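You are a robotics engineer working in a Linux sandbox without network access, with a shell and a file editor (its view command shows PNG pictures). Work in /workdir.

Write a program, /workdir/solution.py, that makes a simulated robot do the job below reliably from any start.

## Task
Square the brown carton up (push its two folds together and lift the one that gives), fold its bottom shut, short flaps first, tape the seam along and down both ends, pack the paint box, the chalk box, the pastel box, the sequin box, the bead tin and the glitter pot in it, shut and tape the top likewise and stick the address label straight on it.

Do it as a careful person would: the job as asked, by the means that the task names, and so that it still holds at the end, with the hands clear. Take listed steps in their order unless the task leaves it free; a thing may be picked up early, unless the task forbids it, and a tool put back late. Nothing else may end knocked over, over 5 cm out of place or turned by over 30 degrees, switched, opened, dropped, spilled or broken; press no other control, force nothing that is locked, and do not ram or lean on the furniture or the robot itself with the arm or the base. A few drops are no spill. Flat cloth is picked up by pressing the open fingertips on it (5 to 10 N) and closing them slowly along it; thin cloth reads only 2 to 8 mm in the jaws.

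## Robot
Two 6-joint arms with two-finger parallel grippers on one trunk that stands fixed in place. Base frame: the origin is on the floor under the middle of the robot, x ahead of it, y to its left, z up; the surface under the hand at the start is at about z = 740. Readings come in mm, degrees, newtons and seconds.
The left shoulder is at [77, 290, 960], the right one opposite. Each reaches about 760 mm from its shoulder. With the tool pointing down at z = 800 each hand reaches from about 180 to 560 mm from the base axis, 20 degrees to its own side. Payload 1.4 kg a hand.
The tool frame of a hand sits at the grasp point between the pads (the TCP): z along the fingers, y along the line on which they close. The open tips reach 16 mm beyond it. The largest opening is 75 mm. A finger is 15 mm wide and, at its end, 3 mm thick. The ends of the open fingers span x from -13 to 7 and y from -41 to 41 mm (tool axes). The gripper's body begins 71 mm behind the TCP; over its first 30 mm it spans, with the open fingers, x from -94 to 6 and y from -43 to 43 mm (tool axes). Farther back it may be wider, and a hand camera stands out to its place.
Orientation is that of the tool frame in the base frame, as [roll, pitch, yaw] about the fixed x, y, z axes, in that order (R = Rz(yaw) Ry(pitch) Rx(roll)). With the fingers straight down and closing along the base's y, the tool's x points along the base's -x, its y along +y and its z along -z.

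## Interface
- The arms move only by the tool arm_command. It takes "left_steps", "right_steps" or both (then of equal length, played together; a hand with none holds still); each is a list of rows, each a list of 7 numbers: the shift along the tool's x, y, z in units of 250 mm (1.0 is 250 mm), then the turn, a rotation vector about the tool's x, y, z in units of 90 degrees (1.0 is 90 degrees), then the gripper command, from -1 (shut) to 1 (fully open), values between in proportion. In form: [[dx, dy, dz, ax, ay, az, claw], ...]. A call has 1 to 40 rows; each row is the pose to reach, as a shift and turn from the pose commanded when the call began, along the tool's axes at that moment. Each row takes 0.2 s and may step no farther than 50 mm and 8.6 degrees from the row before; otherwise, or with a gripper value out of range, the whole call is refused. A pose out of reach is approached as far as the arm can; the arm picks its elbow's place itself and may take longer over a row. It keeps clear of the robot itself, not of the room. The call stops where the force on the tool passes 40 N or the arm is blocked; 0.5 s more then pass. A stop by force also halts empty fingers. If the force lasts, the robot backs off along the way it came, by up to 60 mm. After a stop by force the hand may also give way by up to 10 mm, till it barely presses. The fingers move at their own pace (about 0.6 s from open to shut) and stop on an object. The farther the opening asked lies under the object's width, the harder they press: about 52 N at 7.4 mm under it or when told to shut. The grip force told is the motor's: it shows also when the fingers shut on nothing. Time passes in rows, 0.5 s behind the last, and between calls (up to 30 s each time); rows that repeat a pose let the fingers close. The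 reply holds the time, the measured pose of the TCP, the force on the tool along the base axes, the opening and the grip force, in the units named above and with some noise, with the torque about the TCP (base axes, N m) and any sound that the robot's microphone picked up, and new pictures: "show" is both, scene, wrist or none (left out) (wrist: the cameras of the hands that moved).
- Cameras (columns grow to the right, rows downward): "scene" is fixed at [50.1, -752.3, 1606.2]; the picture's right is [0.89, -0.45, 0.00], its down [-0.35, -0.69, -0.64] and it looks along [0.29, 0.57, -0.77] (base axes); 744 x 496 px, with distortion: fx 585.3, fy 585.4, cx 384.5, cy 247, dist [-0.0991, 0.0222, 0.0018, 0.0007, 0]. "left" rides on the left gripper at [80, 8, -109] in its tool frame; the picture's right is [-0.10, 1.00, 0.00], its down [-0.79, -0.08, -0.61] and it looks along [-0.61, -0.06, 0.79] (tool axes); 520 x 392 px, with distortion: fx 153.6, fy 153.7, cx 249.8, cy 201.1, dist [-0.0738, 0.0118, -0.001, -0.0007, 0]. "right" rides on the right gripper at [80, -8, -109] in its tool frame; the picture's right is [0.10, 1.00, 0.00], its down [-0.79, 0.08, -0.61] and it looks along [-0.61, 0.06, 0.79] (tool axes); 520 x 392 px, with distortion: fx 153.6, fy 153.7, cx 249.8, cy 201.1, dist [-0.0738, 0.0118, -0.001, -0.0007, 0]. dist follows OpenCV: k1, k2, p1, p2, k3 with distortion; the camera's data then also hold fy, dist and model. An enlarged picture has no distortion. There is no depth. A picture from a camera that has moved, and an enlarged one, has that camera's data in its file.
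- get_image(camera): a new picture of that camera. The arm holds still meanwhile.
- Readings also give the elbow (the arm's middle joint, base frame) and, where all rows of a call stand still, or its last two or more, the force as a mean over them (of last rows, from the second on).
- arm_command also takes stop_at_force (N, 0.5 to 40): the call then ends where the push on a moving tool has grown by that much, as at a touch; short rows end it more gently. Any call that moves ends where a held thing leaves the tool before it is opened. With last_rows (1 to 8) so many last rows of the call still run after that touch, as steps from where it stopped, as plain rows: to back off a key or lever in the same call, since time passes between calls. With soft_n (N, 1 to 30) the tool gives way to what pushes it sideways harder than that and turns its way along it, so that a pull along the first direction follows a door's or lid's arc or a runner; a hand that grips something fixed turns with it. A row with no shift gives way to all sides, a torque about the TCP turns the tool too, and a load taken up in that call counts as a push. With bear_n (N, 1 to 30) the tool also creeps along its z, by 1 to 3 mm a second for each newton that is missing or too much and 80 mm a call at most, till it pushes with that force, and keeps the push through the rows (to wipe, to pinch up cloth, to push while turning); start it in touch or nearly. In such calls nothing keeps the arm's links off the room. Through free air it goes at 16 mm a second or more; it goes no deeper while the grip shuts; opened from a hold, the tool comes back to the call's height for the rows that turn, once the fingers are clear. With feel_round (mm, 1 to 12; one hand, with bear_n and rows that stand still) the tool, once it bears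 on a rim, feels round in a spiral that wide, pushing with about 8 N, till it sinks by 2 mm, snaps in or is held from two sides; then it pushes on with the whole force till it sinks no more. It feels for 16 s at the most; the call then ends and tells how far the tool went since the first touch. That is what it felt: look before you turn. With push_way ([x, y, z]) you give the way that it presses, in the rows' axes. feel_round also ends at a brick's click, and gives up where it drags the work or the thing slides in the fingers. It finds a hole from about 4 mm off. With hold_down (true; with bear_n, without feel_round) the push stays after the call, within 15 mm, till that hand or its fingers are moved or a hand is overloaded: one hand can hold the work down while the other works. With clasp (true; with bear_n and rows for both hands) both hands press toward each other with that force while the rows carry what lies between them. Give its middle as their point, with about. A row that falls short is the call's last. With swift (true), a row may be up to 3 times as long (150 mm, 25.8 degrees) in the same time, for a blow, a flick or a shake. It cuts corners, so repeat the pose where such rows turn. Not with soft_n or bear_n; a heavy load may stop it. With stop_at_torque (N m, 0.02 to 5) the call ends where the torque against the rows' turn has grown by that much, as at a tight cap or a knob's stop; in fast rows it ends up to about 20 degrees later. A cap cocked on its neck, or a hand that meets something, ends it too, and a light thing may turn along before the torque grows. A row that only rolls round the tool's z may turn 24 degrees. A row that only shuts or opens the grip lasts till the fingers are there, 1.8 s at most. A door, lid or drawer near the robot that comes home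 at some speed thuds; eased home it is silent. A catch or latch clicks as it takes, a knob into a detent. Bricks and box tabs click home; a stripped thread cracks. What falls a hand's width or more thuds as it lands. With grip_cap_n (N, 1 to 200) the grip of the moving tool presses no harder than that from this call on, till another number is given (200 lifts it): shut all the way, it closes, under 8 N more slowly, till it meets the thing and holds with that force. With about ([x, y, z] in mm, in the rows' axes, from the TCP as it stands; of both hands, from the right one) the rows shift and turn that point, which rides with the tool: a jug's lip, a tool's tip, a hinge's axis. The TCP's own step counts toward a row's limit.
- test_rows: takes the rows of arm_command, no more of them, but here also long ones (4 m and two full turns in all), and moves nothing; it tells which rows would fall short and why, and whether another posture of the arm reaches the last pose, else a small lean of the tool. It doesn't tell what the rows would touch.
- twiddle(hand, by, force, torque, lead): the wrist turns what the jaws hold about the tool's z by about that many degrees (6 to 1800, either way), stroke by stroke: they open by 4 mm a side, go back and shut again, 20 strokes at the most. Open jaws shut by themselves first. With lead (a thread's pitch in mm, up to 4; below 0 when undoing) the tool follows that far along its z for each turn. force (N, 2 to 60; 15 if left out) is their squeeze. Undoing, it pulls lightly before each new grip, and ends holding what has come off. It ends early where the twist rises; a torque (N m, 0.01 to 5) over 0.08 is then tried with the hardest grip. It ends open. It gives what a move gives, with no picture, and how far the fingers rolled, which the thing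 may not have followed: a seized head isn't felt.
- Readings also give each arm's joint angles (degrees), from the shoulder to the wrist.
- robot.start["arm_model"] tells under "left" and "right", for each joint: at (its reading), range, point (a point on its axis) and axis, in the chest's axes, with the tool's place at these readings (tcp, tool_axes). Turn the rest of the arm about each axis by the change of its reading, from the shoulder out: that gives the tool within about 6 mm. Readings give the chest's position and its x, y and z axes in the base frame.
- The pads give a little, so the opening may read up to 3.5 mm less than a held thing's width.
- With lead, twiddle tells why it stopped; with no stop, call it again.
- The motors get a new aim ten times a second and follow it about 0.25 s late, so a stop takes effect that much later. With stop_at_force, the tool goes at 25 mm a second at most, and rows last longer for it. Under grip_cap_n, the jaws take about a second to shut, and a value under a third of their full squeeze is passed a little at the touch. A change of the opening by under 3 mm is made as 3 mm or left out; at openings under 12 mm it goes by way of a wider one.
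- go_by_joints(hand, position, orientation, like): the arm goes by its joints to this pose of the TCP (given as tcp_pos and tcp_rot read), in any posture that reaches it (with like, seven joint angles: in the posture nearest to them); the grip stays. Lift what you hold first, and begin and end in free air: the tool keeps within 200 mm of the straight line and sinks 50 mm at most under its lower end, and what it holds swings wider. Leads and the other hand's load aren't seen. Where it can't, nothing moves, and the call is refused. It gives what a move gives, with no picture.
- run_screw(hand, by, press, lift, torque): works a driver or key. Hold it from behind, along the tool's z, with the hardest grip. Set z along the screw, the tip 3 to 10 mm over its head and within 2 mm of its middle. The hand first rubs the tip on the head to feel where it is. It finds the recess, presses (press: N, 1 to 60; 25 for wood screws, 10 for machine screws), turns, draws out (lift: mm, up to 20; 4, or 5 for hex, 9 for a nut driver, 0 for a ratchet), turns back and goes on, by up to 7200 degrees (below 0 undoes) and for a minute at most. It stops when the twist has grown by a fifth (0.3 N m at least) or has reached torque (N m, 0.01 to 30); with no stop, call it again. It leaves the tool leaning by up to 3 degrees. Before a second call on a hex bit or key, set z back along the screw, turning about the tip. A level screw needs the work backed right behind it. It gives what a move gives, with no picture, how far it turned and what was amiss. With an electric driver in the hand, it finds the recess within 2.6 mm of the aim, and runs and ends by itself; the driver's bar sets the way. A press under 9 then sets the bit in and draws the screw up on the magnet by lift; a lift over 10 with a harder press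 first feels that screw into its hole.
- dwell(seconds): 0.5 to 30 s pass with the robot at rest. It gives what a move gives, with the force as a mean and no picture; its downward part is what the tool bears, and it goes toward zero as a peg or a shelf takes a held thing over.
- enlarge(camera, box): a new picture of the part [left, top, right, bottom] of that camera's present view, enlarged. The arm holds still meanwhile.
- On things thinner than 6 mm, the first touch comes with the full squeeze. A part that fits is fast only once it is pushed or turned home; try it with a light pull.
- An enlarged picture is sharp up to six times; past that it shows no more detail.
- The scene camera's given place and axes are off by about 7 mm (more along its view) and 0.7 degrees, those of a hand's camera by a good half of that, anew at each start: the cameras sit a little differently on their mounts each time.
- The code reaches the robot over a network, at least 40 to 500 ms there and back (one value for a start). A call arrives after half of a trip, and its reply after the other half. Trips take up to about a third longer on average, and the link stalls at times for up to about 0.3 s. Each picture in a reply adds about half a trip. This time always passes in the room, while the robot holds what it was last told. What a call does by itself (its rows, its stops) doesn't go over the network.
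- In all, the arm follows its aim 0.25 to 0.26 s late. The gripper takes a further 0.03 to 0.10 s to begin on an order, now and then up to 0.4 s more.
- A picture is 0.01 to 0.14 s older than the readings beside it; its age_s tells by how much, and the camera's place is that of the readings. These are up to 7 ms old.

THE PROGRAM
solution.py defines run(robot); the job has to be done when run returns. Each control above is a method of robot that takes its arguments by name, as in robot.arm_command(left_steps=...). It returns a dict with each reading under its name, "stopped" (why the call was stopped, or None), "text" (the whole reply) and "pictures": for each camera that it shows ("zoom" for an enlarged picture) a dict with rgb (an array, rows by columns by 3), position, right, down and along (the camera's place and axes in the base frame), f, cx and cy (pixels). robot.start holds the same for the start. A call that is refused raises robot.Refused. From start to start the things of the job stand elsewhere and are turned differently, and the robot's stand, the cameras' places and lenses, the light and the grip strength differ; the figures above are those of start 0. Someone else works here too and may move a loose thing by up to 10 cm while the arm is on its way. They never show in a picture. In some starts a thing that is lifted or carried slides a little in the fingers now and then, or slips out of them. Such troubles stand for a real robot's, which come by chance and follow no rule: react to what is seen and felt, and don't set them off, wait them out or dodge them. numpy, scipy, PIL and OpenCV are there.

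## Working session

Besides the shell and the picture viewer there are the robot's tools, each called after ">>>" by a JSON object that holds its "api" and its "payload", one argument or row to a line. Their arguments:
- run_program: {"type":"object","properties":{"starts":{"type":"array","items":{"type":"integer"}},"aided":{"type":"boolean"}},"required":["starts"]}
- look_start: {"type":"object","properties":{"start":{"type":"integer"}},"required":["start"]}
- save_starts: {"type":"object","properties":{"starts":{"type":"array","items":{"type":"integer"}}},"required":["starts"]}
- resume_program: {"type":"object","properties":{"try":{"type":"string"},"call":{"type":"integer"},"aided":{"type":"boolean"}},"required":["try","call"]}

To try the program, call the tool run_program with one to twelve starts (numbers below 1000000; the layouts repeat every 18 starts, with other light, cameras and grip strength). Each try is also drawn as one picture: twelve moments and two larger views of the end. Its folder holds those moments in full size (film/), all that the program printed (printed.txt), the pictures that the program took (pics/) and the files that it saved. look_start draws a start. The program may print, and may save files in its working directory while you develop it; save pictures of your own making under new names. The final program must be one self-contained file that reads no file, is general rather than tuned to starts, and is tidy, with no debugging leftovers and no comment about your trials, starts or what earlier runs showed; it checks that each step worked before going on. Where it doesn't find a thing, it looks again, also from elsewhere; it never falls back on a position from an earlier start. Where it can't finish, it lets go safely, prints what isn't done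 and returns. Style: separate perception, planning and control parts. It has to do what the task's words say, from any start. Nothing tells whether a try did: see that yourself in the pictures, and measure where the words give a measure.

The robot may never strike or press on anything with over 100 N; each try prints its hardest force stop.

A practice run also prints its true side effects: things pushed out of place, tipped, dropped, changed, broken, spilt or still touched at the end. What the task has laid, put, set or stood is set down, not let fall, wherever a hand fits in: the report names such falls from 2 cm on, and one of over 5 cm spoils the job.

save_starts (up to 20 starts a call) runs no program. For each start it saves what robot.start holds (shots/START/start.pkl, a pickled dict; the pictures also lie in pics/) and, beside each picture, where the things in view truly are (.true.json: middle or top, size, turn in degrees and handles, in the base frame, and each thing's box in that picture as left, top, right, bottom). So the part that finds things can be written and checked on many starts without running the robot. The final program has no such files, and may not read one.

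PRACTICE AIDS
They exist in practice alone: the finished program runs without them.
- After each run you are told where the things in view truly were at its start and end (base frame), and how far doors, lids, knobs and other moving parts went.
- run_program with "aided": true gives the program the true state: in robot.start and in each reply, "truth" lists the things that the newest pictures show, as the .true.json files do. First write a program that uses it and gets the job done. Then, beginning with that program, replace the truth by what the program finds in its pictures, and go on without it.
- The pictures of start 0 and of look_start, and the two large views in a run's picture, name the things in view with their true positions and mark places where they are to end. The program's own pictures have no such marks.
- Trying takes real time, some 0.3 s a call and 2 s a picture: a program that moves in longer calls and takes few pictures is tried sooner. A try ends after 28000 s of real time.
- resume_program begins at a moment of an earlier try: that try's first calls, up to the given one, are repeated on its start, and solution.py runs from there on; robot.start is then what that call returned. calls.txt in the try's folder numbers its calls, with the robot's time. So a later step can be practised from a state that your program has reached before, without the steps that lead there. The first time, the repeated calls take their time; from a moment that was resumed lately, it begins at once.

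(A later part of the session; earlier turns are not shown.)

```bash
cd /workdir && cat m/e_plan.py m/f_control.py m/g_job.py
```

```text
# ====================================================================================================== planning
class Path(namedtuple('Path', 'poses wrenches')):
    """Tool poses, each with the force and torque (N m, about the TCP) that the tool is to exert there."""

    @classmethod
    def through(cls, poses, force=(0, 0, 0), at=FINGERTIP):
        poses = np.reshape(poses, (-1, 4, 4))
        force = np.broadcast_to(np.asarray(force, float), (len(poses), 3))
        return cls(poses, np.hstack([force, np.cross(rotate(poses, at), force) / 1000]))

    def then(self, other):
        return Path(np.concatenate([self.poses, other.poses]), np.concatenate([self.wrenches, other.wrenches]))

    def part(self, first, last=None):
        return Path(self.poses[first:last], self.wrenches[first:last])

    def divided(self, counts):
        """The path after its first pose, each leg cut into so many steps."""
        legs = [(k, np.arange(1, n + 1) / n) for k, n in enumerate(counts)]
        return Path(np.concatenate([between(*self.poses[k:k + 2], s) for k, s in legs]),
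                    np.concatenate([self.wrenches[k] + np.outer(s, self.wrenches[k + 1] - self.wrenches[k]) for k, s in legs]))


class Gauge:
    """Measures how far an arm stays from the things, from the robot and from the other arm, less an allowance."""

    def __init__(self, hand, carried, boxes, other, touching):
        self.hand, self.carried, self.boxes, self.other = hand, carried, boxes, other
        self.first = TIP_BALLS if touching else 0

    def __call__(self, q):
        centres, radii = arm_balls(self.hand, q, self.carried)
        near = centres[..., self.first:, :]
        padded = radii[self.first:] + np.minimum(0.04 * norm(near - centres[..., :1, :]), 12)
        low, high = near.reshape(-1, 3).min(0), near.reshape(-1, 3).max(0)
        free = near[..., 2] - TABLE
        for box in self.boxes:
            corners = box.corners().reshape(-1, 3)
            if np.all(corners.min(0) < high + 80) and np.all(corners.max(0) > low - 80):
                free = np.minimum(free, box.distance(near))
        for box in TRUNK_BOXES:
            free[..., :-UPPER_ARM_BALLS] = np.minimum(free[..., :-UPPER_ARM_BALLS], box.distance(near[..., :-UPPER_ARM_BALLS, :]) - 12)
        free = (free - padded).min(-1)
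        n = len(self.carried)
        own = self.apart((centres[..., :n, :], radii[:n]), (centres[..., n + 2:, :], radii[n + 2:]))
        free = np.minimum(free, own - 8)
        return free if self.other is None else np.minimum(free, self.apart((centres, radii), self.other) - 20)

    @staticmethod
    def apart(some, others):
        (a, ra), (b, rb) = some, others
        squares = (a * a).sum(-1)[..., :, None] + (b * b).sum(-1)[..., None, :] - 2 * a @ np.swapaxes(b, -1, -2)
        return (np.sqrt(np.maximum(squares, 0)) - ra[:, None] - rb).min((-1, -2))


class Planner:
    """Finds tool poses, and ways between them, that the arms reach without touching anything."""
    ROOM = 4.0  # degrees to be left to the joints' ends

    def __init__(self, arms):
        self.arms, self.obstacles = arms, {}

    def gauge(self, hand, opening=None, touching=False, without=(), boxes=(), other=True):
        """`other`: the other arm as it stands (True), not at all (None), or at given tool poses."""
        arm, second = self.arms[hand], self.arms[OTHER[hand]]
        if other is not None:
            other = arm_balls(second.hand, inverse(second.hand, second.goal if other is True else other)[0], second.balls())
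        boxes = list(boxes) + [box for name, some in self.obstacles.items() if name not in without for box in some]
        return Gauge(hand, arm.balls(opening, loaded=not touching), boxes, other, touching)

    def choose(self, gauge, build, centre, spread, cost=None, rounds=5):
        """The parameters near `centre` whose poses, build(parameters)[:, waypoint], are easiest; and the margin left."""
        centre, spread = np.asarray(centre, float), np.asarray(spread, float)

        def margins(tried):
            poses = build(tried)
            q, room = inverse(gauge.hand, poses)
            return room.min(-1) - self.ROOM, gauge(q).min(-1), poses

        def merit(tried):
            room, free, poses = margins(tried)
            ease = sum(4 * np.minimum(m, 0) + 6 * np.tanh(np.maximum(m, 0) / 8) for m in (room, free))
            return ease - (((tried - centre) / spread) ** 2).sum(-1) - (cost(poses) if cost else 0)

        best, _ = search(merit, centre, spread, rounds)
        return best, min(float(m[0]) for m in margins(best[None])[:2])

    def viewpoint(self, hand, points, sight, spread=(20, 10, 40, 50), gauge=None):
        """A tool pose from which the camera sees these points; `sight` is heading, downward pitch, distance and roll."""
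        gauge = gauge or self.gauge(hand)
        middle = (points.min(0) + points.max(0)) / 2

        def build(p):
            axes = tool_axes(p[:, [0, 1, 3]])
            return pose(middle - p[:, 2:3] * axes[..., 2], axes @ rot(EY, p[:, 4]))[:, None] @ pose(-eye_of(hand))

        def hidden(poses):
            T = poses[:, 0]
            rays = apply_each(inv(T), points) - eye_of(hand)
            outside = (np.abs(heading(rays[..., [2, 0]]) + 38) > 49) | (np.abs(heading(rays[..., [2, 1]])) > 50)
            blocked = covered(rays, gauge.carried[:-CAMERA_BALLS, :3] - eye_of(hand), gauge.carried[:-CAMERA_BALLS, 3])
            if gauge.other is not None:
                blocked |= covered(rays, apply_each(inv(T), gauge.other[0]) - eye_of(hand), gauge.other[1])
            return 30 * (outside | blocked).mean(-1)

        best, margin = self.choose(gauge, build, (*sight, 8), (*spread, 10), hidden)
        if margin < -2:
            raise Trouble('no place to look from')
        return build(best[None])[0, 0]

    def route(self, hand, goal, gauge=None):
        """Tool poses that lead from where the hand is to `goal`, straight in the joints or by way of two postures."""
        gauge = gauge or self.gauge(hand)
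        ends = np.stack([self.arms[hand].goal, goal])
        q_ends, rooms = inverse(hand, ends)
        free_ends, random = gauge(q_ends), np.random.default_rng(1)
        share = np.linspace(0, 1, 11)[1:, None]
        for attempt in range(10):
            if attempt == 0:
                vias = between_postures(q_ends, vec(1, 2)[None] / 3)
            else:
                back = ends @ pose(-EZ * random.uniform(0, 30 * attempt, (50, 2, 1)))
                moved = shifted(back, random.normal(0, 12 * attempt, (50, 2, 3)) + EZ * random.uniform(0, 60 + 30 * attempt, (50, 2, 1)))
                vias = inverse(hand, moved)[0]
                vias += (vias[:, ::-1] - vias) * random.uniform(0, 0.6, (50, 2, 6)) * (random.random((50, 2, 1)) < 0.5)
                vias = np.clip(vias, JOINT_RANGE[:, 0] + 8, JOINT_RANGE[:, 1] - 8)
            stops = np.concatenate([np.broadcast_to(q_ends[0], vias[:, :1].shape), vias, np.broadcast_to(q_ends[1], vias[:, :1].shape)], 1)
            q = (stops[:, :-1, None] + share * np.diff(stops, axis=1)[:, :, None]).reshape(len(stops), -1, 6)
            distances, angles = gap(forward(hand, q)[..., None, :, :], ends)
            needed = np.minimum(14, (free_ends - 1.5 + 0.12 * (distances + angles)).min(-1))
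            good = np.all((gauge(q) >= needed) & (joint_room(q) >= min(self.ROOM, *rooms) - 1), -1)
            if good.any():
                lengths = np.abs(np.diff(stops, axis=1) * (2, 2, 2, 1, 1, 0.5)).max(-1).sum(-1)
                return forward(hand, paced(hand, stops[np.argmin(np.where(good, lengths, np.inf))]))
        raise Trouble(f'no free way for the {hand} arm')


def covered(rays, centres, radii):
    """Which of the rays from the origin meet a ball before their end."""
    along = unit(rays) @ np.swapaxes(centres, -1, -2)
    inside = (centres * centres).sum(-1)[..., None, :] - along ** 2 < radii ** 2
    return np.any(inside & (along > 0) & (along < norm(rays)[..., None]), -1)


def between_postures(q, share):
    return q[0] + share[..., None] * (q[1] - q[0])


def paced(hand, stops, step=32.0, turn=6.5):
    """Postures along the straight lines between these, a row apart."""
    q = np.concatenate([between_postures(stops[k:k + 2], np.linspace(0, 1, 30)) for k in range(len(stops) - 1)])
    poses = forward(hand, q)
    distances, angles = gap(poses[:-1], poses[1:])
    rows = np.r_[0, np.cumsum(np.maximum(distances / step, angles / turn) + 1e-6)]
    marks = np.linspace(0, rows[-1], int(rows[-1]) + 2)[1:]
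    return np.stack([np.interp(marks, rows, joint) for joint in q.T], -1)


# ======================================================================================================= control
Load = namedtuple('Load', 'balls centre weight')  # what a hand holds, in its tool frame
NO_LOAD = Load(np.zeros((0, 4)), np.zeros(3), 0.0)


class Arm:
    """What is known of one arm. `tool` and `goal` are true poses; `read` and `sent` are in the motors' terms."""

    def __init__(self, hand):
        self.hand, self.load, self.wrench, self.adrift = hand, NO_LOAD, np.zeros(6), True
        self.q = self.read = self.tool = self.goal = self.sent = self.opening = self.asked_opening = self.force = None

    def balls(self, opening=None, loaded=True):
        own = hand_balls(self.opening if opening is None else opening)
        return np.vstack([own[:-CAMERA_BALLS], self.load.balls[:None if loaded else 0], own[-CAMERA_BALLS:]])

    @property
    def tip(self):
        return apply(self.tool, FINGERTIP)


class Rig:
    """Moves the arms along paths of true poses and forces, and takes pictures with their cameras."""
    MOST_ROWS = 40

    def __init__(self, robot):
        self.robot, self.calibration, self.heard = robot, Calibration(), ''
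        self.arms = {hand: Arm(hand) for hand in HANDS}
        self.take_in(robot.start)
        self.lenses = {hand: Lens(robot.start['pictures'][hand], self.arms[hand].read) for hand in HANDS}
        for arm in self.arms.values():
            arm.goal, arm.sent, arm.asked_opening = arm.tool, arm.read, arm.opening

    def take_in(self, reply):
        for hand, arm in self.arms.items():
            if f'{hand}_tcp_pos' in reply:
                arm.read = pose(reply[f'{hand}_tcp_pos'], Rotation.from_euler('xyz', reply[f'{hand}_tcp_rot'], degrees=True).as_matrix())
                arm.q = inverse(hand, arm.read)[0]
                arm.tool = self.calibration.tool(hand, arm.q)
                arm.opening = float(reply[f'{hand}_opening'])
                arm.force = np.array(reply.get(f'{hand}_mean force', reply[f'{hand}_wrist_force']), float)
        self.heard += ''.join(line for line in reply.get('text', '').splitlines() if line.startswith('heard'))
        return reply.get('stopped')

    def recalibrate(self, calibration):
        self.calibration = calibration
        for hand, arm in self.arms.items():
            arm.tool = arm.goal = calibration.tool(hand, arm.q)

    def commands(self, hand, path):
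        """The poses to ask for: beyond the path by as much as the soft joints give under its forces and the load."""
        load = self.arms[hand].load
        wrenches = path.wrenches + Path.through(path.poses, EZ * load.weight, load.centre).wrenches
        q, _ = self.calibration.readings(hand, path.poses)
        q = q + np.degrees(np.einsum('kij,kj->ki', jacobian(hand, q), wrenches) / STIFFNESS)
        return forward(hand, np.clip(q, JOINT_RANGE[:, 0] + (1, 1, 18, 1, 2, 1), JOINT_RANGE[:, 1] - (1, 1, 1, 1, 2, 1)))

    def move(self, paths, step=33.0, turn=6.8, hold=0, opening=None, **options):
        """Plays paths of equal length, one a hand, and tells why that was stopped, or None."""
        rows, needs = {}, []
        for hand, path in paths.items():
            arm = self.arms[hand]
            rows[hand] = Path(arm.goal[None], arm.wrench[None]).then(path if isinstance(path, Path) else Path.through(path))
            for poses in (rows[hand].poses, np.concatenate([arm.sent[None], self.commands(hand, rows[hand].part(1))])):
                distances, angles = gap(poses[:-1], poses[1:])
                needs += [distances / step, angles / turn]
            if opening is not None:
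                arm.asked_opening = opening
        counts = np.maximum(np.ceil(np.max(needs, 0) - 0.15), 1).astype(int)
        rows = {hand: path.divided(counts) for hand, path in rows.items()}
        for _ in range(hold):
            rows = {hand: path.then(path.part(-1)) for hand, path in rows.items()}
        for first in range(0, counts.sum() + hold, self.MOST_ROWS):
            stopped = self.send({hand: path.part(first, first + self.MOST_ROWS) for hand, path in rows.items()}, options)
            if stopped:
                return stopped
        return None

    def send(self, rows, options):
        commands = {hand: self.commands(hand, path) for hand, path in rows.items()}
        steps = {}
        for hand, poses in commands.items():
            local = inv(self.arms[hand].sent) @ poses
            claw = np.full(len(poses), np.clip(2 * self.arms[hand].asked_opening / FULL_OPENING - 1, -1, 1))
            steps[f'{hand}_steps'] = np.column_stack([place_of(local) / 250, rotvec(local[:, :3, :3]) / 90, claw]).tolist()
        reply = self.robot.arm_command(**steps, **options)
        stopped = self.take_in(reply)
        for hand, path in rows.items():
            arm = self.arms[hand]
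            if stopped:
                arm.goal, arm.sent, arm.wrench, arm.adrift = arm.tool, arm.read, np.zeros(6), True
            else:
                arm.goal, arm.sent, arm.wrench = path.poses[-1], commands[hand][-1], path.wrenches[-1]
        return stopped

    def anchor(self, hand):
        """In free air: makes the robot's commanded pose the one that is meant, where a stop may have parted them."""
        arm = self.arms[hand]
        distance, angle = gap(arm.read, arm.sent)
        if arm.adrift or distance > 9 or angle > 3.5:
            sent = self.commands(hand, Path.through(arm.goal))[0]
            angles = Rotation.from_matrix(sent[:3, :3]).as_euler('xyz', degrees=True)
            try:
                arm.adrift = bool(self.take_in(self.robot.go_by_joints(hand=hand, position=place_of(sent).tolist(), orientation=angles.tolist())))
            except self.robot.Refused:
                return
            arm.sent = arm.read if arm.adrift else sent
            self.take_in(self.robot.dwell(seconds=0.6))

    def grip(self, hand, opening, **options):
        """Sets the fingers and tells the opening that they come to."""
        arm = self.arms[hand]
        self.move({hand: Path(arm.goal[None], arm.wrench[None])}, hold=3, opening=opening, **options)
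        return arm.opening

    def look(self, hand, points):
        """A picture from the hand's camera, enlarged to these points."""
        lens, arm = self.lenses[hand], self.arms[hand]
        box = lens.box_around(apply_each(inv(arm.tool), points))
        picture = self.robot.enlarge(camera=hand, box=box)['pictures']['zoom']
        second = self.arms[OTHER[hand]]
        own = arm.balls(loaded=False)[:-CAMERA_BALLS]
        screens = [(apply_each(arm.tool, own[:, :3]), own[:, 3]),
                   arm_balls(second.hand, inverse(second.hand, second.tool)[0], second.balls(loaded=False))]
        return View(picture, hand, lens, self.calibration, screens)


# ======================================================================================================= the job
def block(low, high):
    return Box.spanning(pose(), low, high)


class Hands:
    """Free-air moves and looks: planning and control put together."""

    def __init__(self, robot):
        self.rig = Rig(robot)
        self.arms = self.rig.arms
        self.planner = Planner(self.arms)
        self.obstacles = self.planner.obstacles

    def go(self, hand, goal, gauge=None, opening=None):
        if self.arms[hand].adrift:
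            self.rig.anchor(hand)
        stopped = self.rig.move({hand: self.planner.route(hand, goal, gauge)}, hold=1, opening=opening)
        if stopped:
            raise Trouble(f'the {hand} arm was stopped on its way: {stopped}')
        self.rig.anchor(hand)

    def view(self, hand, points, sight, **search_options):
        self.go(hand, self.planner.viewpoint(hand, points, sight, **search_options))
        return self.rig.look(hand, points)

    def park(self, hand):
        self.go(hand, tip_at(vec(290, 380 * SIDE[hand], 1030), (15 * SIDE[hand], 70, 0)))


def grid(xs, ys, zs):
    return np.array(list(itertools.product(xs, ys, zs)), float)


def spread_out(points, factor):
    return points.mean(0) + (points - points.mean(0)) * factor


class Job(Hands):
    def steps(self):
        return [('calibrate', self.calibrate)]

    def look_for_sheet(self, hand, guess):
        """A view of the whole sheet from this hand, and the sheet's frame in it. `guess` is a frame, or None."""
        region = np.vstack([grid((520, 700), (-420, -100, 300), (TABLE,)), grid((660, 840), (-420, -100, 300), (1000,))])
        for pitch in (30, 36, 24, 45, 30):
            points = region if guess is None else spread_out(sheet_corners(guess), 1.3)
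            view = self.view(hand, points, (0.6 * heading(points.mean(0) - shoulder(hand)), pitch, 560 if guess is None else 480, 0), spread=(12, 6, 40, 15))
            plane, share = find_sheet(view)
            if share > 0.88 and guess is not None:
                return view, plane
            guess = plane if share > 0.65 else None
        raise Trouble('the instruction sheet was not found')

    def calibrate(self):
        """Measures the arms' errors by looking at the instruction sheet from many postures."""
        low_things = block((140, -900, TABLE), (1200, 900, 850))
        self.obstacles['unknown'] = [low_things, block((490, -900, TABLE), (1200, 900, 1030))]
        sightings, target, plane = [], None, None
        for hand in ('right', 'left'):
            self.park(OTHER[hand])
            view, plane = self.look_for_sheet(hand, plane)
            self.obstacles['unknown'] = [low_things, *sheet_boxes(shifted(plane, -50 * EX))]
            target = target or SheetPrint(view, plane)
            sightings.append(target.sighting(view, plane))
            facing = heading(place_of(plane) - shoulder(hand))
            for turn, pitch, distance, roll in ((-25, 25, 330, 75), (20, 55, 330, 80), (0, 60, 300, 0), (-20, 55, 330, -80), (25, 20, 330, -70), (0, 12, 330, 20)):
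                view = self.view(hand, sheet_corners(plane), (facing + turn, pitch, distance, roll), spread=(12, 8, 40, 20))
                sightings.append(target.sighting(view, plane))
        self.sightings = sightings
        calibration, self.sheet, error = calibrate([s for s in sightings if s], plane)
        self.rig.recalibrate(calibration)
        self.obstacles['unknown'] = [low_things]
        self.obstacles['sheet'] = sheet_boxes(self.sheet)
```

```bash
cd /workdir && cat dev.py mk py; find . -name t.py | xargs cat
```

```text
# ---------------------------------------------------------------- development only
import pickle, io, traceback, base64, zlib, time, os
np.set_printoptions(precision=1, suppress=True, linewidth=170)
_logf = open('dev.txt', 'w')
def say(*a): print(*a, file=_logf, flush=True)
RESUME = None; UNTIL = None; VERBOSE = False; KEEP = True
class _P(pickle.Pickler):
    def persistent_id(self, o):
        if isinstance(o, Rec): return '#robot'
        if isinstance(o, type) and globals().get(o.__name__) is o and o.__module__ == Trouble.__module__: return o.__name__
def dumps(o):
    b = io.BytesIO(); _P(b).dump(o); return b.getvalue()
def loads(b, robot=None):
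    u = pickle.Unpickler(io.BytesIO(b))
    class U(pickle.Unpickler):
        def persistent_load(self, n): return robot if n == '#robot' else globals()[n]
    return U(io.BytesIO(b)).load()
class Rec:
    def __init__(self, robot):
        self.robot, self.start, self.Refused = robot, robot.start, robot.Refused
        self.n = RESUME[0] if RESUME else 0; self.truth = {}; self.fresh = {}; self.log = []; self.states = {}; self.t = 0; self.views = 0; self.tag = ''
        self.note(robot.start)
    def note(self, r):
        self.t = r.get('t', self.t)
        if r.get('pictures'):
            self.fresh = {k['name']: k for k in r.get('truth') or []}; self.truth.update(self.fresh)
    def __getattr__(self, name):
        f = getattr(self.robot, name)
        def g(**kw):
            try: r = f(**kw)
            except self.Refused as e: say('  REFUSED', name, e); raise
            self.n += 1; self.note(r)
            if name not in ('enlarge', 'get_image'):
                extra = [l for l in r['text'].split('\n') if not l.startswith(('stops so far', 't:', 'left_', 'right_', 'chest', 'left joints', 'right joints', 'heard', 'truth'))]
                if extra: say('  !', self.n, name, ' | '.join(extra)[:260])
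            self.log.append((self.n, name, kw, {k: v for k, v in r.items() if k not in ('pictures', 'truth')}))
            return r
        return g
_look, _move = Rig.look, Rig.move
def look(self, hand, points):
    v = _look(self, hand, points); R = self.robot; R.views += 1
    if KEEP: open('v%03d.pkl' % R.n, 'wb').write(dumps(dict(view=v, truth=R.fresh, tag=R.tag, calibration=self.calibration.values, t=R.t)))
    return v
def move(self, paths, **kw):
    s = _move(self, paths, **kw)
    if VERBOSE:
        for h in paths:
            a = self.arms[h]
            say('  mv', self.robot.n, h[0], a.tip.round(), 'err', (a.tip - apply(a.goal, FINGERTIP)).round(), '%.0fd' % gap(a.tool, a.goal)[1], 'F', a.force.round(), 'w', a.wrench[:3].round(), 'o', a.opening)
    return s
Rig.look, Rig.move = look, move
def checkpoint(job, name, index):
    R = job.rig.robot; R.states[name] = (R.n, dumps((job, index, R.truth))); pickle.dump(R.states, open('states.pkl', 'wb'))
def run(robot):
    robot = Rec(robot); first = k = 0; t0 = time.time()
    if RESUME: job, first, robot.truth = loads(zlib.decompress(base64.b64decode(RESUME[1])), robot)
    else: job = Job(robot)
    try:
        steps = job.steps()
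        for k in range(first, len(steps)):
            checkpoint(job, str(k), k); robot.tag = str(k)
            if UNTIL is not None and k >= UNTIL: break
            say('== %d %s  call %d t %.0f real %.0f' % (k, steps[k][0], robot.n, robot.t, time.time() - t0))
            steps[k][1]()
        else: checkpoint(job, str(len(steps)), len(steps))
        if 'experiment' in globals(): experiment(job); checkpoint(job, 'x', k)
    except Exception: say(traceback.format_exc()); print('EXC', traceback.format_exc()[-300:]); checkpoint(job, 'e', k)
    finally:
        say('== end call %d t %.0f real %.0f views %d' % (robot.n, robot.t, time.time() - t0, robot.views)); pickle.dump(robot.log, open('log.pkl', 'wb'))
#!/bin/bash
# ./mk [extra.py ...]   env: R=run:state  U=until  VB=1
cd /workdir; cat m/*.py dev.py "$@" > solution.py
[ -n "$U" ] && echo "UNTIL = $U" >> solution.py
[ -n "$VB" ] && echo "VERBOSE = True" >> solution.py
[ -n "$R" ] && python3 - "$R" <<'P'
import sys,pickle,zlib,base64,glob
t,k=sys.argv[1].split(':'); t,s=(t+'.*').split('.')[:2]; d=glob.glob(f'/workdir/runs/{int(t):03d}_start{s}')[0]
n,b=pickle.load(open(d+'/states.pkl','rb'))[k]
open('/workdir/solution.py','a').write('\nRESUME=(%d,%r)\n'%(n,base64.b64encode(zlib.compress(b)).decode()))
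print('resume',d.split('/')[-1],n)
P
python3 -m py_compile solution.py; [ -n "$D" ] && { python3 dry2.py $D 2>&1 | cut -c1-200 | tail -${N:-12}; }; date +%T
#!/bin/bash
cd /workdir; PYTHONPATH=/workdir:$PYTHONPATH exec python3 "$@"
# dev helpers on top of the real modules
import glob, json, pickle, sys, os, time
for _f in sorted(glob.glob('/workdir/m/[a-z]_*.py')): exec(compile(open(_f).read(),_f,'exec'))
np.set_printoptions(precision=1,suppress=True,linewidth=170)
def save(n,rgb): cv2.imwrite(n,rgb[:,:,::-1] if rgb.ndim==3 else rgb)
def sheet_(ims,cols=4,scale=1.0,out='/workdir/tmp/a.png'):
    ims=[cv2.resize(i if i.ndim==3 else np.dstack([i]*3),None,fx=scale,fy=scale,interpolation=cv2.INTER_AREA) for i in ims]
    H=max(i.shape[0] for i in ims); W=max(i.shape[1] for i in ims); rows=-(-len(ims)//cols); o=np.zeros((rows*H,cols*W,3),np.uint8)
    for k,i in enumerate(ims): o[k//cols*H:k//cols*H+i.shape[0],k%cols*W:k%cols*W+i.shape[1]]=i
    save(out,o)
def text(im,s,y=14):
    im=np.ascontiguousarray(im); cv2.putText(im,str(s),(3,y),0,0.5,(0,0,0),3); cv2.putText(im,str(s),(3,y),0,0.5,(255,255,0),1); return im
def rundir(n=None): return sorted(glob.glob('/workdir/runs/*'))[-1] if n is None else glob.glob('/workdir/runs/%03d_start%s'%(n if isinstance(n,tuple) else (n,'*')))[0]
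import io
def loads(b):
    class U(pickle.Unpickler):
        def persistent_load(self,n): return None if n=='#robot' else globals()[n]
    return U(io.BytesIO(b)).load()
def views(n): return [dict(loads(open(f,'rb').read()),file=f) for f in sorted(glob.glob(rundir(n)+'/v*.pkl'))]
def state(n,k): return loads(pickle.load(open(rundir(n)+'/states.pkl','rb'))[str(k)][1])
def draw(v,solids,im=None,col=(0,255,255)):
    im=np.ascontiguousarray(v.rgb.copy() if im is None else im)
    for c in solids: cv2.polylines(im,[cv2.convexHull(v.fixed_point(np.reshape(c,(-1,3)),1))],True,col,1,cv2.LINE_AA,4)
    return im
def grey(e): return np.dstack([np.clip(e*127+128,0,255).astype(np.uint8)]*3)
```

```bash
cd /workdir && wc -l exp/*.py | tail -40; cat exp/c0.py exp/g0.py
```

```text
   84 exp/c0.py
   13 exp/cal4.py
   29 exp/e1.py
   16 exp/e10.py
   14 exp/e11.py
   16 exp/e12.py
   17 exp/e13.py
   15 exp/e14.py
   18 exp/e15.py
   19 exp/e16.py
   23 exp/e17.py
   36 exp/e18.py
   16 exp/e19.py
   16 exp/e2.py
   27 exp/e20.py
   19 exp/e21.py
   18 exp/e22.py
   22 exp/e23.py
   18 exp/e24.py
   34 exp/e3.py
   32 exp/e4.py
   22 exp/e5.py
   22 exp/e6.py
   17 exp/e7.py
   19 exp/e8.py
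   15 exp/e9.py
   50 exp/g0.py
    4 exp/l0.py
   12 exp/s1.py
   14 exp/s2.py
  677 total
def flaps(rig,cams=('scene',)):
    t={}
    for cam in cams: t.update({k['name']:k for k in rig.robot.get_image(camera=cam)['truth']})
    ab=lambda n:''.join(w[0] for w in n.split()[2:4]) or 'C'
    say('   TRUTH',' '.join('%s:%s'%(ab(n), round(k['now']) if 'now' in k else (k.get('centre'),k['yaw'],k.get('tilt'))) for n,k in sorted(t.items()) if 'carton' in n and 'inside' not in n))
    return t
def tip(p,R): return pose(np.asarray(p,float)-R[:,2]*16,R)
def clasp_hand(h,C,pitch,off,gam=35,half=121.7,sg=-1):
    s=SIDE[h]; d=rot(EY,pitch)@EX; n=-s*EY; g=np.radians(gam)
    return C@tip(-n*(half+off),aim(np.cos(g)*n+np.sin(g)*d,sg*d))
def nat(C,hd,pitch,roll=0):
    return C[:3,:3]@rot(EZ,hd)@rot(EY,pitch)@rot(EX,roll)@TOOL_AXES
def clasp_path(C,off,f,gam,spin,lift=0.0):
    return {h:(clasp_hand(h,C,spin,off,gam),-SIDE[h]*C[:3,1]*f+EZ*lift) for h in SIDE}
def cat(ws): return {h:[w[h] for w in ws] for h in SIDE}
def roll_hand(h,C,spin,off,fw=0.22,dn=0.22,half=121.7):
    s=SIDE[h]; n=-s*EY; z=vec(fw,-s*np.sqrt(1-fw*fw-dn*dn),-dn)
    R=from_rotvec(np.degrees(np.arcsin(np.hypot(fw,dn)))*unit(np.cross(n,z)))@aim(n,rot(EY,spin)@-EX)
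    return C@tip(-n*(half+off),R)
def roll_path(C,off,f,spin,lift=0.0,**k):
    return {h:(roll_hand(h,C,spin,off,**k),-SIDE[h]*C[:3,1]*f+EZ*lift) for h in SIDE}
def brief(rig,s,F):
    t={}
    for cam in('scene','left','right'): t.update({k['name']:k for k in rig.robot.get_image(camera=cam)['truth']})
    o=[]
    for h in SIDE:
        w=t.get('brown carton %s wall'%h); o+=[h[0],w and apply(inv(F),w['centre']).round(),'tip',apply(inv(F)@rig.read[h],(0,0,16)).round(),'F',rig.force[h][1]]
    k=t.get('brown carton',{}); print(s,*o,k.get('tilt'),k.get('yaw'),t.get('brown carton left wall',{}).get('now'),file=_logf,flush=True)
def roll_best(h,C,spin,off):
    fws=np.arange(-0.1,0.5,0.01); T=np.array([roll_hand(h,C,spin,off,fw=f) for f in fws]); q,m=inverse_many(h,T)
    return T[np.argmax(np.minimum(m,10)-0.1*abs(q[:,3])-20*abs(fws))]
def roll_path(C,off,f,spin,lift=0.0):
    return {h:(roll_best(h,C,spin,off),-SIDE[h]*C[:3,1]*f+EZ*lift) for h in SIDE}
def quiet():
    global say
    s0=say; say=lambda *a:s0(*a) if '!!' in a[0] or 'STOP' in a[0] or 'TRUTH' in a[0] else None
    return s0
ALL=('scene','left','right')
def short(S,h,th,r=None,off=4,load=1,hz=183.5):
    s=SIDE[h]; t=np.radians(th); r=r or np.interp(th,[0,90,140],[68,60,58]); d=vec(0,-s*np.sin(t),np.cos(t)); n=vec(0,s*np.cos(t),np.sin(t))
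    p=np.radians(np.interp(th,[0,90,150],[20,48,72])); z=unit(vec(np.interp(th,[0,90,150],[0.42,0.35,0.25]),-s*np.cos(p),-np.sin(p)))
    F=load*(200+1.6*th)/r*np.clip(th/15,0,1)
    return S@tip(vec(0,s*122,hz)+d*r+n*off,aim(z,vec(-0.4,s*np.sin(p),-np.cos(p)))),-S[:3,:3]@n*F
def long_(S,h,th,off=4,load=1,hz=187.5):
    s=SIDE[h]; t=np.radians(th); r=66; d=vec(s*np.sin(t),0,np.cos(t)); n=vec(-s*np.cos(t),0,np.sin(t))
    if h=='right': R=nat(np.eye(4),35,np.interp(th,[0,90],[58,50])); off+=20*np.tan(np.radians(max(0,28-th)))
    else: R=nat(np.eye(4),-50,np.interp(th,[0,90],[25,45]))
    F=load*(280+2.2*th)/r*np.clip(th/15,0,1)
    return S@tip(vec(-s*86,s*np.clip(th,0,70)*0.75,hz)+d*r+n*off,R),-S[:3,:3]@n*F
def long_(S,h,th,off=4,load=1,hz=187.5,r=64):
    s=SIDE[h]; t=np.radians(th); d=vec(s*np.sin(t),0,np.cos(t)); n=vec(-s*np.cos(t),0,np.sin(t))
    R=nat(np.eye(4),*({'left':(-24,15,-7),'right':(86,45,57)} if hz>150 else {'left':(-29,35,7),'right':(98,42,45)})[h])
    F=load*(260+1.5*th)/r*np.clip(th/15,0,1)
    return S@tip(vec(-s*86,0,hz)+d*r+n*off,R),-S[:3,:3]@n*F
def standing(rig,old=None):
    t=flaps(rig,ALL); a,b=t.get('brown carton left wall'),t.get('brown carton right wall')
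    if not(a and b) or a['centre'][2]<770: return old
    a,b=vec(*a['centre']),vec(*b['centre'])
    return pose((*(a+b)[:2]/2,740),rot(EZ,heading(a-b)-90))
FLIP=pose(R=rot(EZ,180))
def seam_hold(S,th,y=90,r=70,hz=187.5,F=None,pitch=60):
    t=np.radians(th); R=nat(S,-85,np.interp(th,[45,90],[48,pitch]))
    f=2*(260+1.5*th)/r*np.sin(t) if F is None else F
    return tip(apply(S,(0,y,hz+r*np.cos(t)+5*np.sin(t))),R),-EZ*f
def seam_open(th,r=70): return float(np.clip((2*(86-r*np.sin(np.radians(th)))+2*np.cos(np.radians(th))*3)/37.5-1,-1,1))
def tip_stiffness(h,q):
    J=jacobian(h,q); z=forward(h,q)[:3,2]*0.014
    Jt=J[:,:3]+np.cross(J[:,3:],z)
    return np.linalg.inv(Jt.T@(Jt/STIFFNESS[:,None])+np.eye(3)*1e-3)/1000
def follow(rig,paths,extra,gain=0.6,limit=8,**kw):
    """one call per waypoint; extra force integrates the tip error"""
    for k in range(len(next(iter(paths.values())))):
        rig.move(**{h:(p[k][0],p[k][1]+extra.get(h,0)) for h,p in paths.items()},**kw)
        for h in extra:
            e=apply(paths[h][k][0],(0,0,14))-apply(rig.read[h],(0,0,14))
            extra[h]=extra[h]+gain*tip_stiffness(h,rig.q[h])@e
            extra[h]*=min(1,limit/np.linalg.norm(extra[h]))
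            print('   f',h[0],'err',e.round(),'extra',extra[h],file=_logf)
def long_(S,h,th,off=4,load=1,hz=187.5,r=62,y=-75):
    s=SIDE[h]; t=np.radians(th); d=vec(s*np.sin(t),0,np.cos(t)); n=vec(-s*np.cos(t),0,np.sin(t))
    R=nat(np.eye(4),*{'left':(-36,22,10),'right':(68,57,25)}[h])
    if h=='right': off+=np.interp(th,[0,25],[6,0])
    F=load*(260+1.5*th)/r*np.clip(th/15,0,1)
    return S@tip(vec(-s*86,y,hz)+d*r+n*off,R),-S[:3,:3]@n*F
def grasp(beta,X=-192,Z=0):
    b=np.radians(beta); return pose((X,32.5,Z),aim(vec(np.sin(b),0,-np.cos(b)),vec(-np.cos(b),0,-np.sin(b))))
def gun(p,t,al):
    a=np.radians(al); X=-np.cos(a)*t-np.sin(a)*EZ; Z=np.cross(EZ,t)
    return pose(p,np.column_stack([X,np.cross(Z,X),Z]))
def tell2(rig,cam='scene',keys=('gun','tape')):
    t={k['name']:k for k in rig.robot.get_image(camera=cam)['truth']}
    for n,k in t.items():
        if any(w in n for w in keys): say('   T',{a:b for a,b in k.items() if a not in('box',)})
    return t
def held(P,H,F=(0,0,0),at=(0,0,0),w=4.3):
    T=P@H; F=np.asarray(F,float); W=vec(0,0,w)
    return T,np.r_[F+W,(np.cross(apply(P,at)-T[:3,3],F)+np.cross(apply(P,(-110,42,-4))-T[:3,3],W))/1000]
def where(rig,H,t=None):
    P=rig.read['right']@inv(H); s='   roller %s'%P[:3,3]
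    t=tell2(rig,keys=('tape s','strip','piece')) if t is None else t
    g=t.get('red tape gun'); say(s,'alpha %.0f'%np.degrees(np.arctan2(-P[2,0],P[2,1])),'centre err',g and inv(P)[:3,:3]@(vec(*g['centre'])-apply(P,(-141.5,50.5,0))), 'handle',g and 'handles' in g and apply(inv(P),g['handles'][0]),[n for n in t if 'tape' in n and 'gun' not in n and 'measure' not in n],'carton',t.get('brown carton',{}).get('centre'))
def gtruth(rig):
    for cam in ('scene','left','right'):
        t={k['name']:k for k in rig.robot.get_image(camera=cam)['truth']}
        g=t.get('red tape gun')
        if g and 'handles' in g: return g,t
    return None,t
def fitgun(g,P0):
    def res(x):
        P=pose(P0[:3,3]+x[:3],from_rotvec(x[3:])@P0[:3,:3])
        return np.r_[apply(P,(-141.5,50.5,0))-g['centre'],apply(P,(-235,32.5,0))-g['handles'][0],2*(np.degrees(np.arccos(P[2,2]))-g['tilt']),2*wrap(heading(P[:2,0])-g['yaw'])*np.hypot(*P[:2,0]),0.05*x[3:]]
    x=least_squares(res,np.zeros(6)).x
    return pose(P0[:3,3]+x[:3],from_rotvec(x[3:])@P0[:3,:3])
def where(rig,H):
    P0=rig.read['right']@inv(H); g,t=gtruth(rig)
    if g is None: say('   no gun truth'); return H
    P=fitgun(g,P0)
    say('   roller',P[:3,3],'alpha %.0f'%np.degrees(np.arctan2(-P[2,0],P[2,1])),'tilt',g['tilt'],'vs read',P[:3,3]-P0[:3,3],[n for n in t if 'tape' in n and 'gun' not in n and 'measure' not in n],'carton',t.get('brown carton',{}).get('centre'))
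    return inv(P)@rig.read['right']
def regauge(rig):
    for h in SIDE: rig.aimed[h]=TRUNK@rig.aimed[h]; rig.read[h]=TRUNK@rig.read[h]
class Taper:
    def __init__(s,rig,S,H,top): s.rig,s.S,s.H,s.top=rig,S,H,top; s.extra=np.zeros(3)
    def now(s): return apply(inv(s.S),(s.rig.read['right']@inv(s.H))[:3,3])
    def go(s,y,z,al=88,press=(0,0),tries=3,tol=4,gain=0.6,**kw):
        rig,S=s.rig,s.S; R=S[:3,:3]; n=vec(0,*press); Pj=np.eye(3)-(np.outer(n,n)/(n@n) if n.any() else 0)
        s.extra=Pj@s.extra
        for k in range(tries):
            rig.move(right=held(gun(apply(S,(0,y,z)),R[:,1],al),s.H,F=R@(n+s.extra),w=3.7),step=8,turn=3,hold=1,**kw)
            e=Pj@(vec(0,y,z)-s.now()); J=jacobian('right',rig.q['right']); arm=((rig.read['right']@inv(s.H))[:3,3]-rig.read['right'][:3,3])/1000
            Jt=(J[:,:3]+np.cross(J[:,3:],arm))@R; K=np.linalg.inv(Jt.T@(Jt/STIFFNESS[:,None])+np.eye(3)*2e-3)/1000
            print('  go',(y,z,al),'at',s.now().round(),'extra',s.extra,'F',R.T@rig.force['right'],[l for l in rig.reply['text'].split('\n') if l.startswith(('heard','stopped'))],file=_logf)
            s.extra=s.extra+gain*Pj@K@e; s.extra*=min(1,7/max(np.linalg.norm(s.extra),1e-9))
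            if np.linalg.norm(e)<tol: break
```

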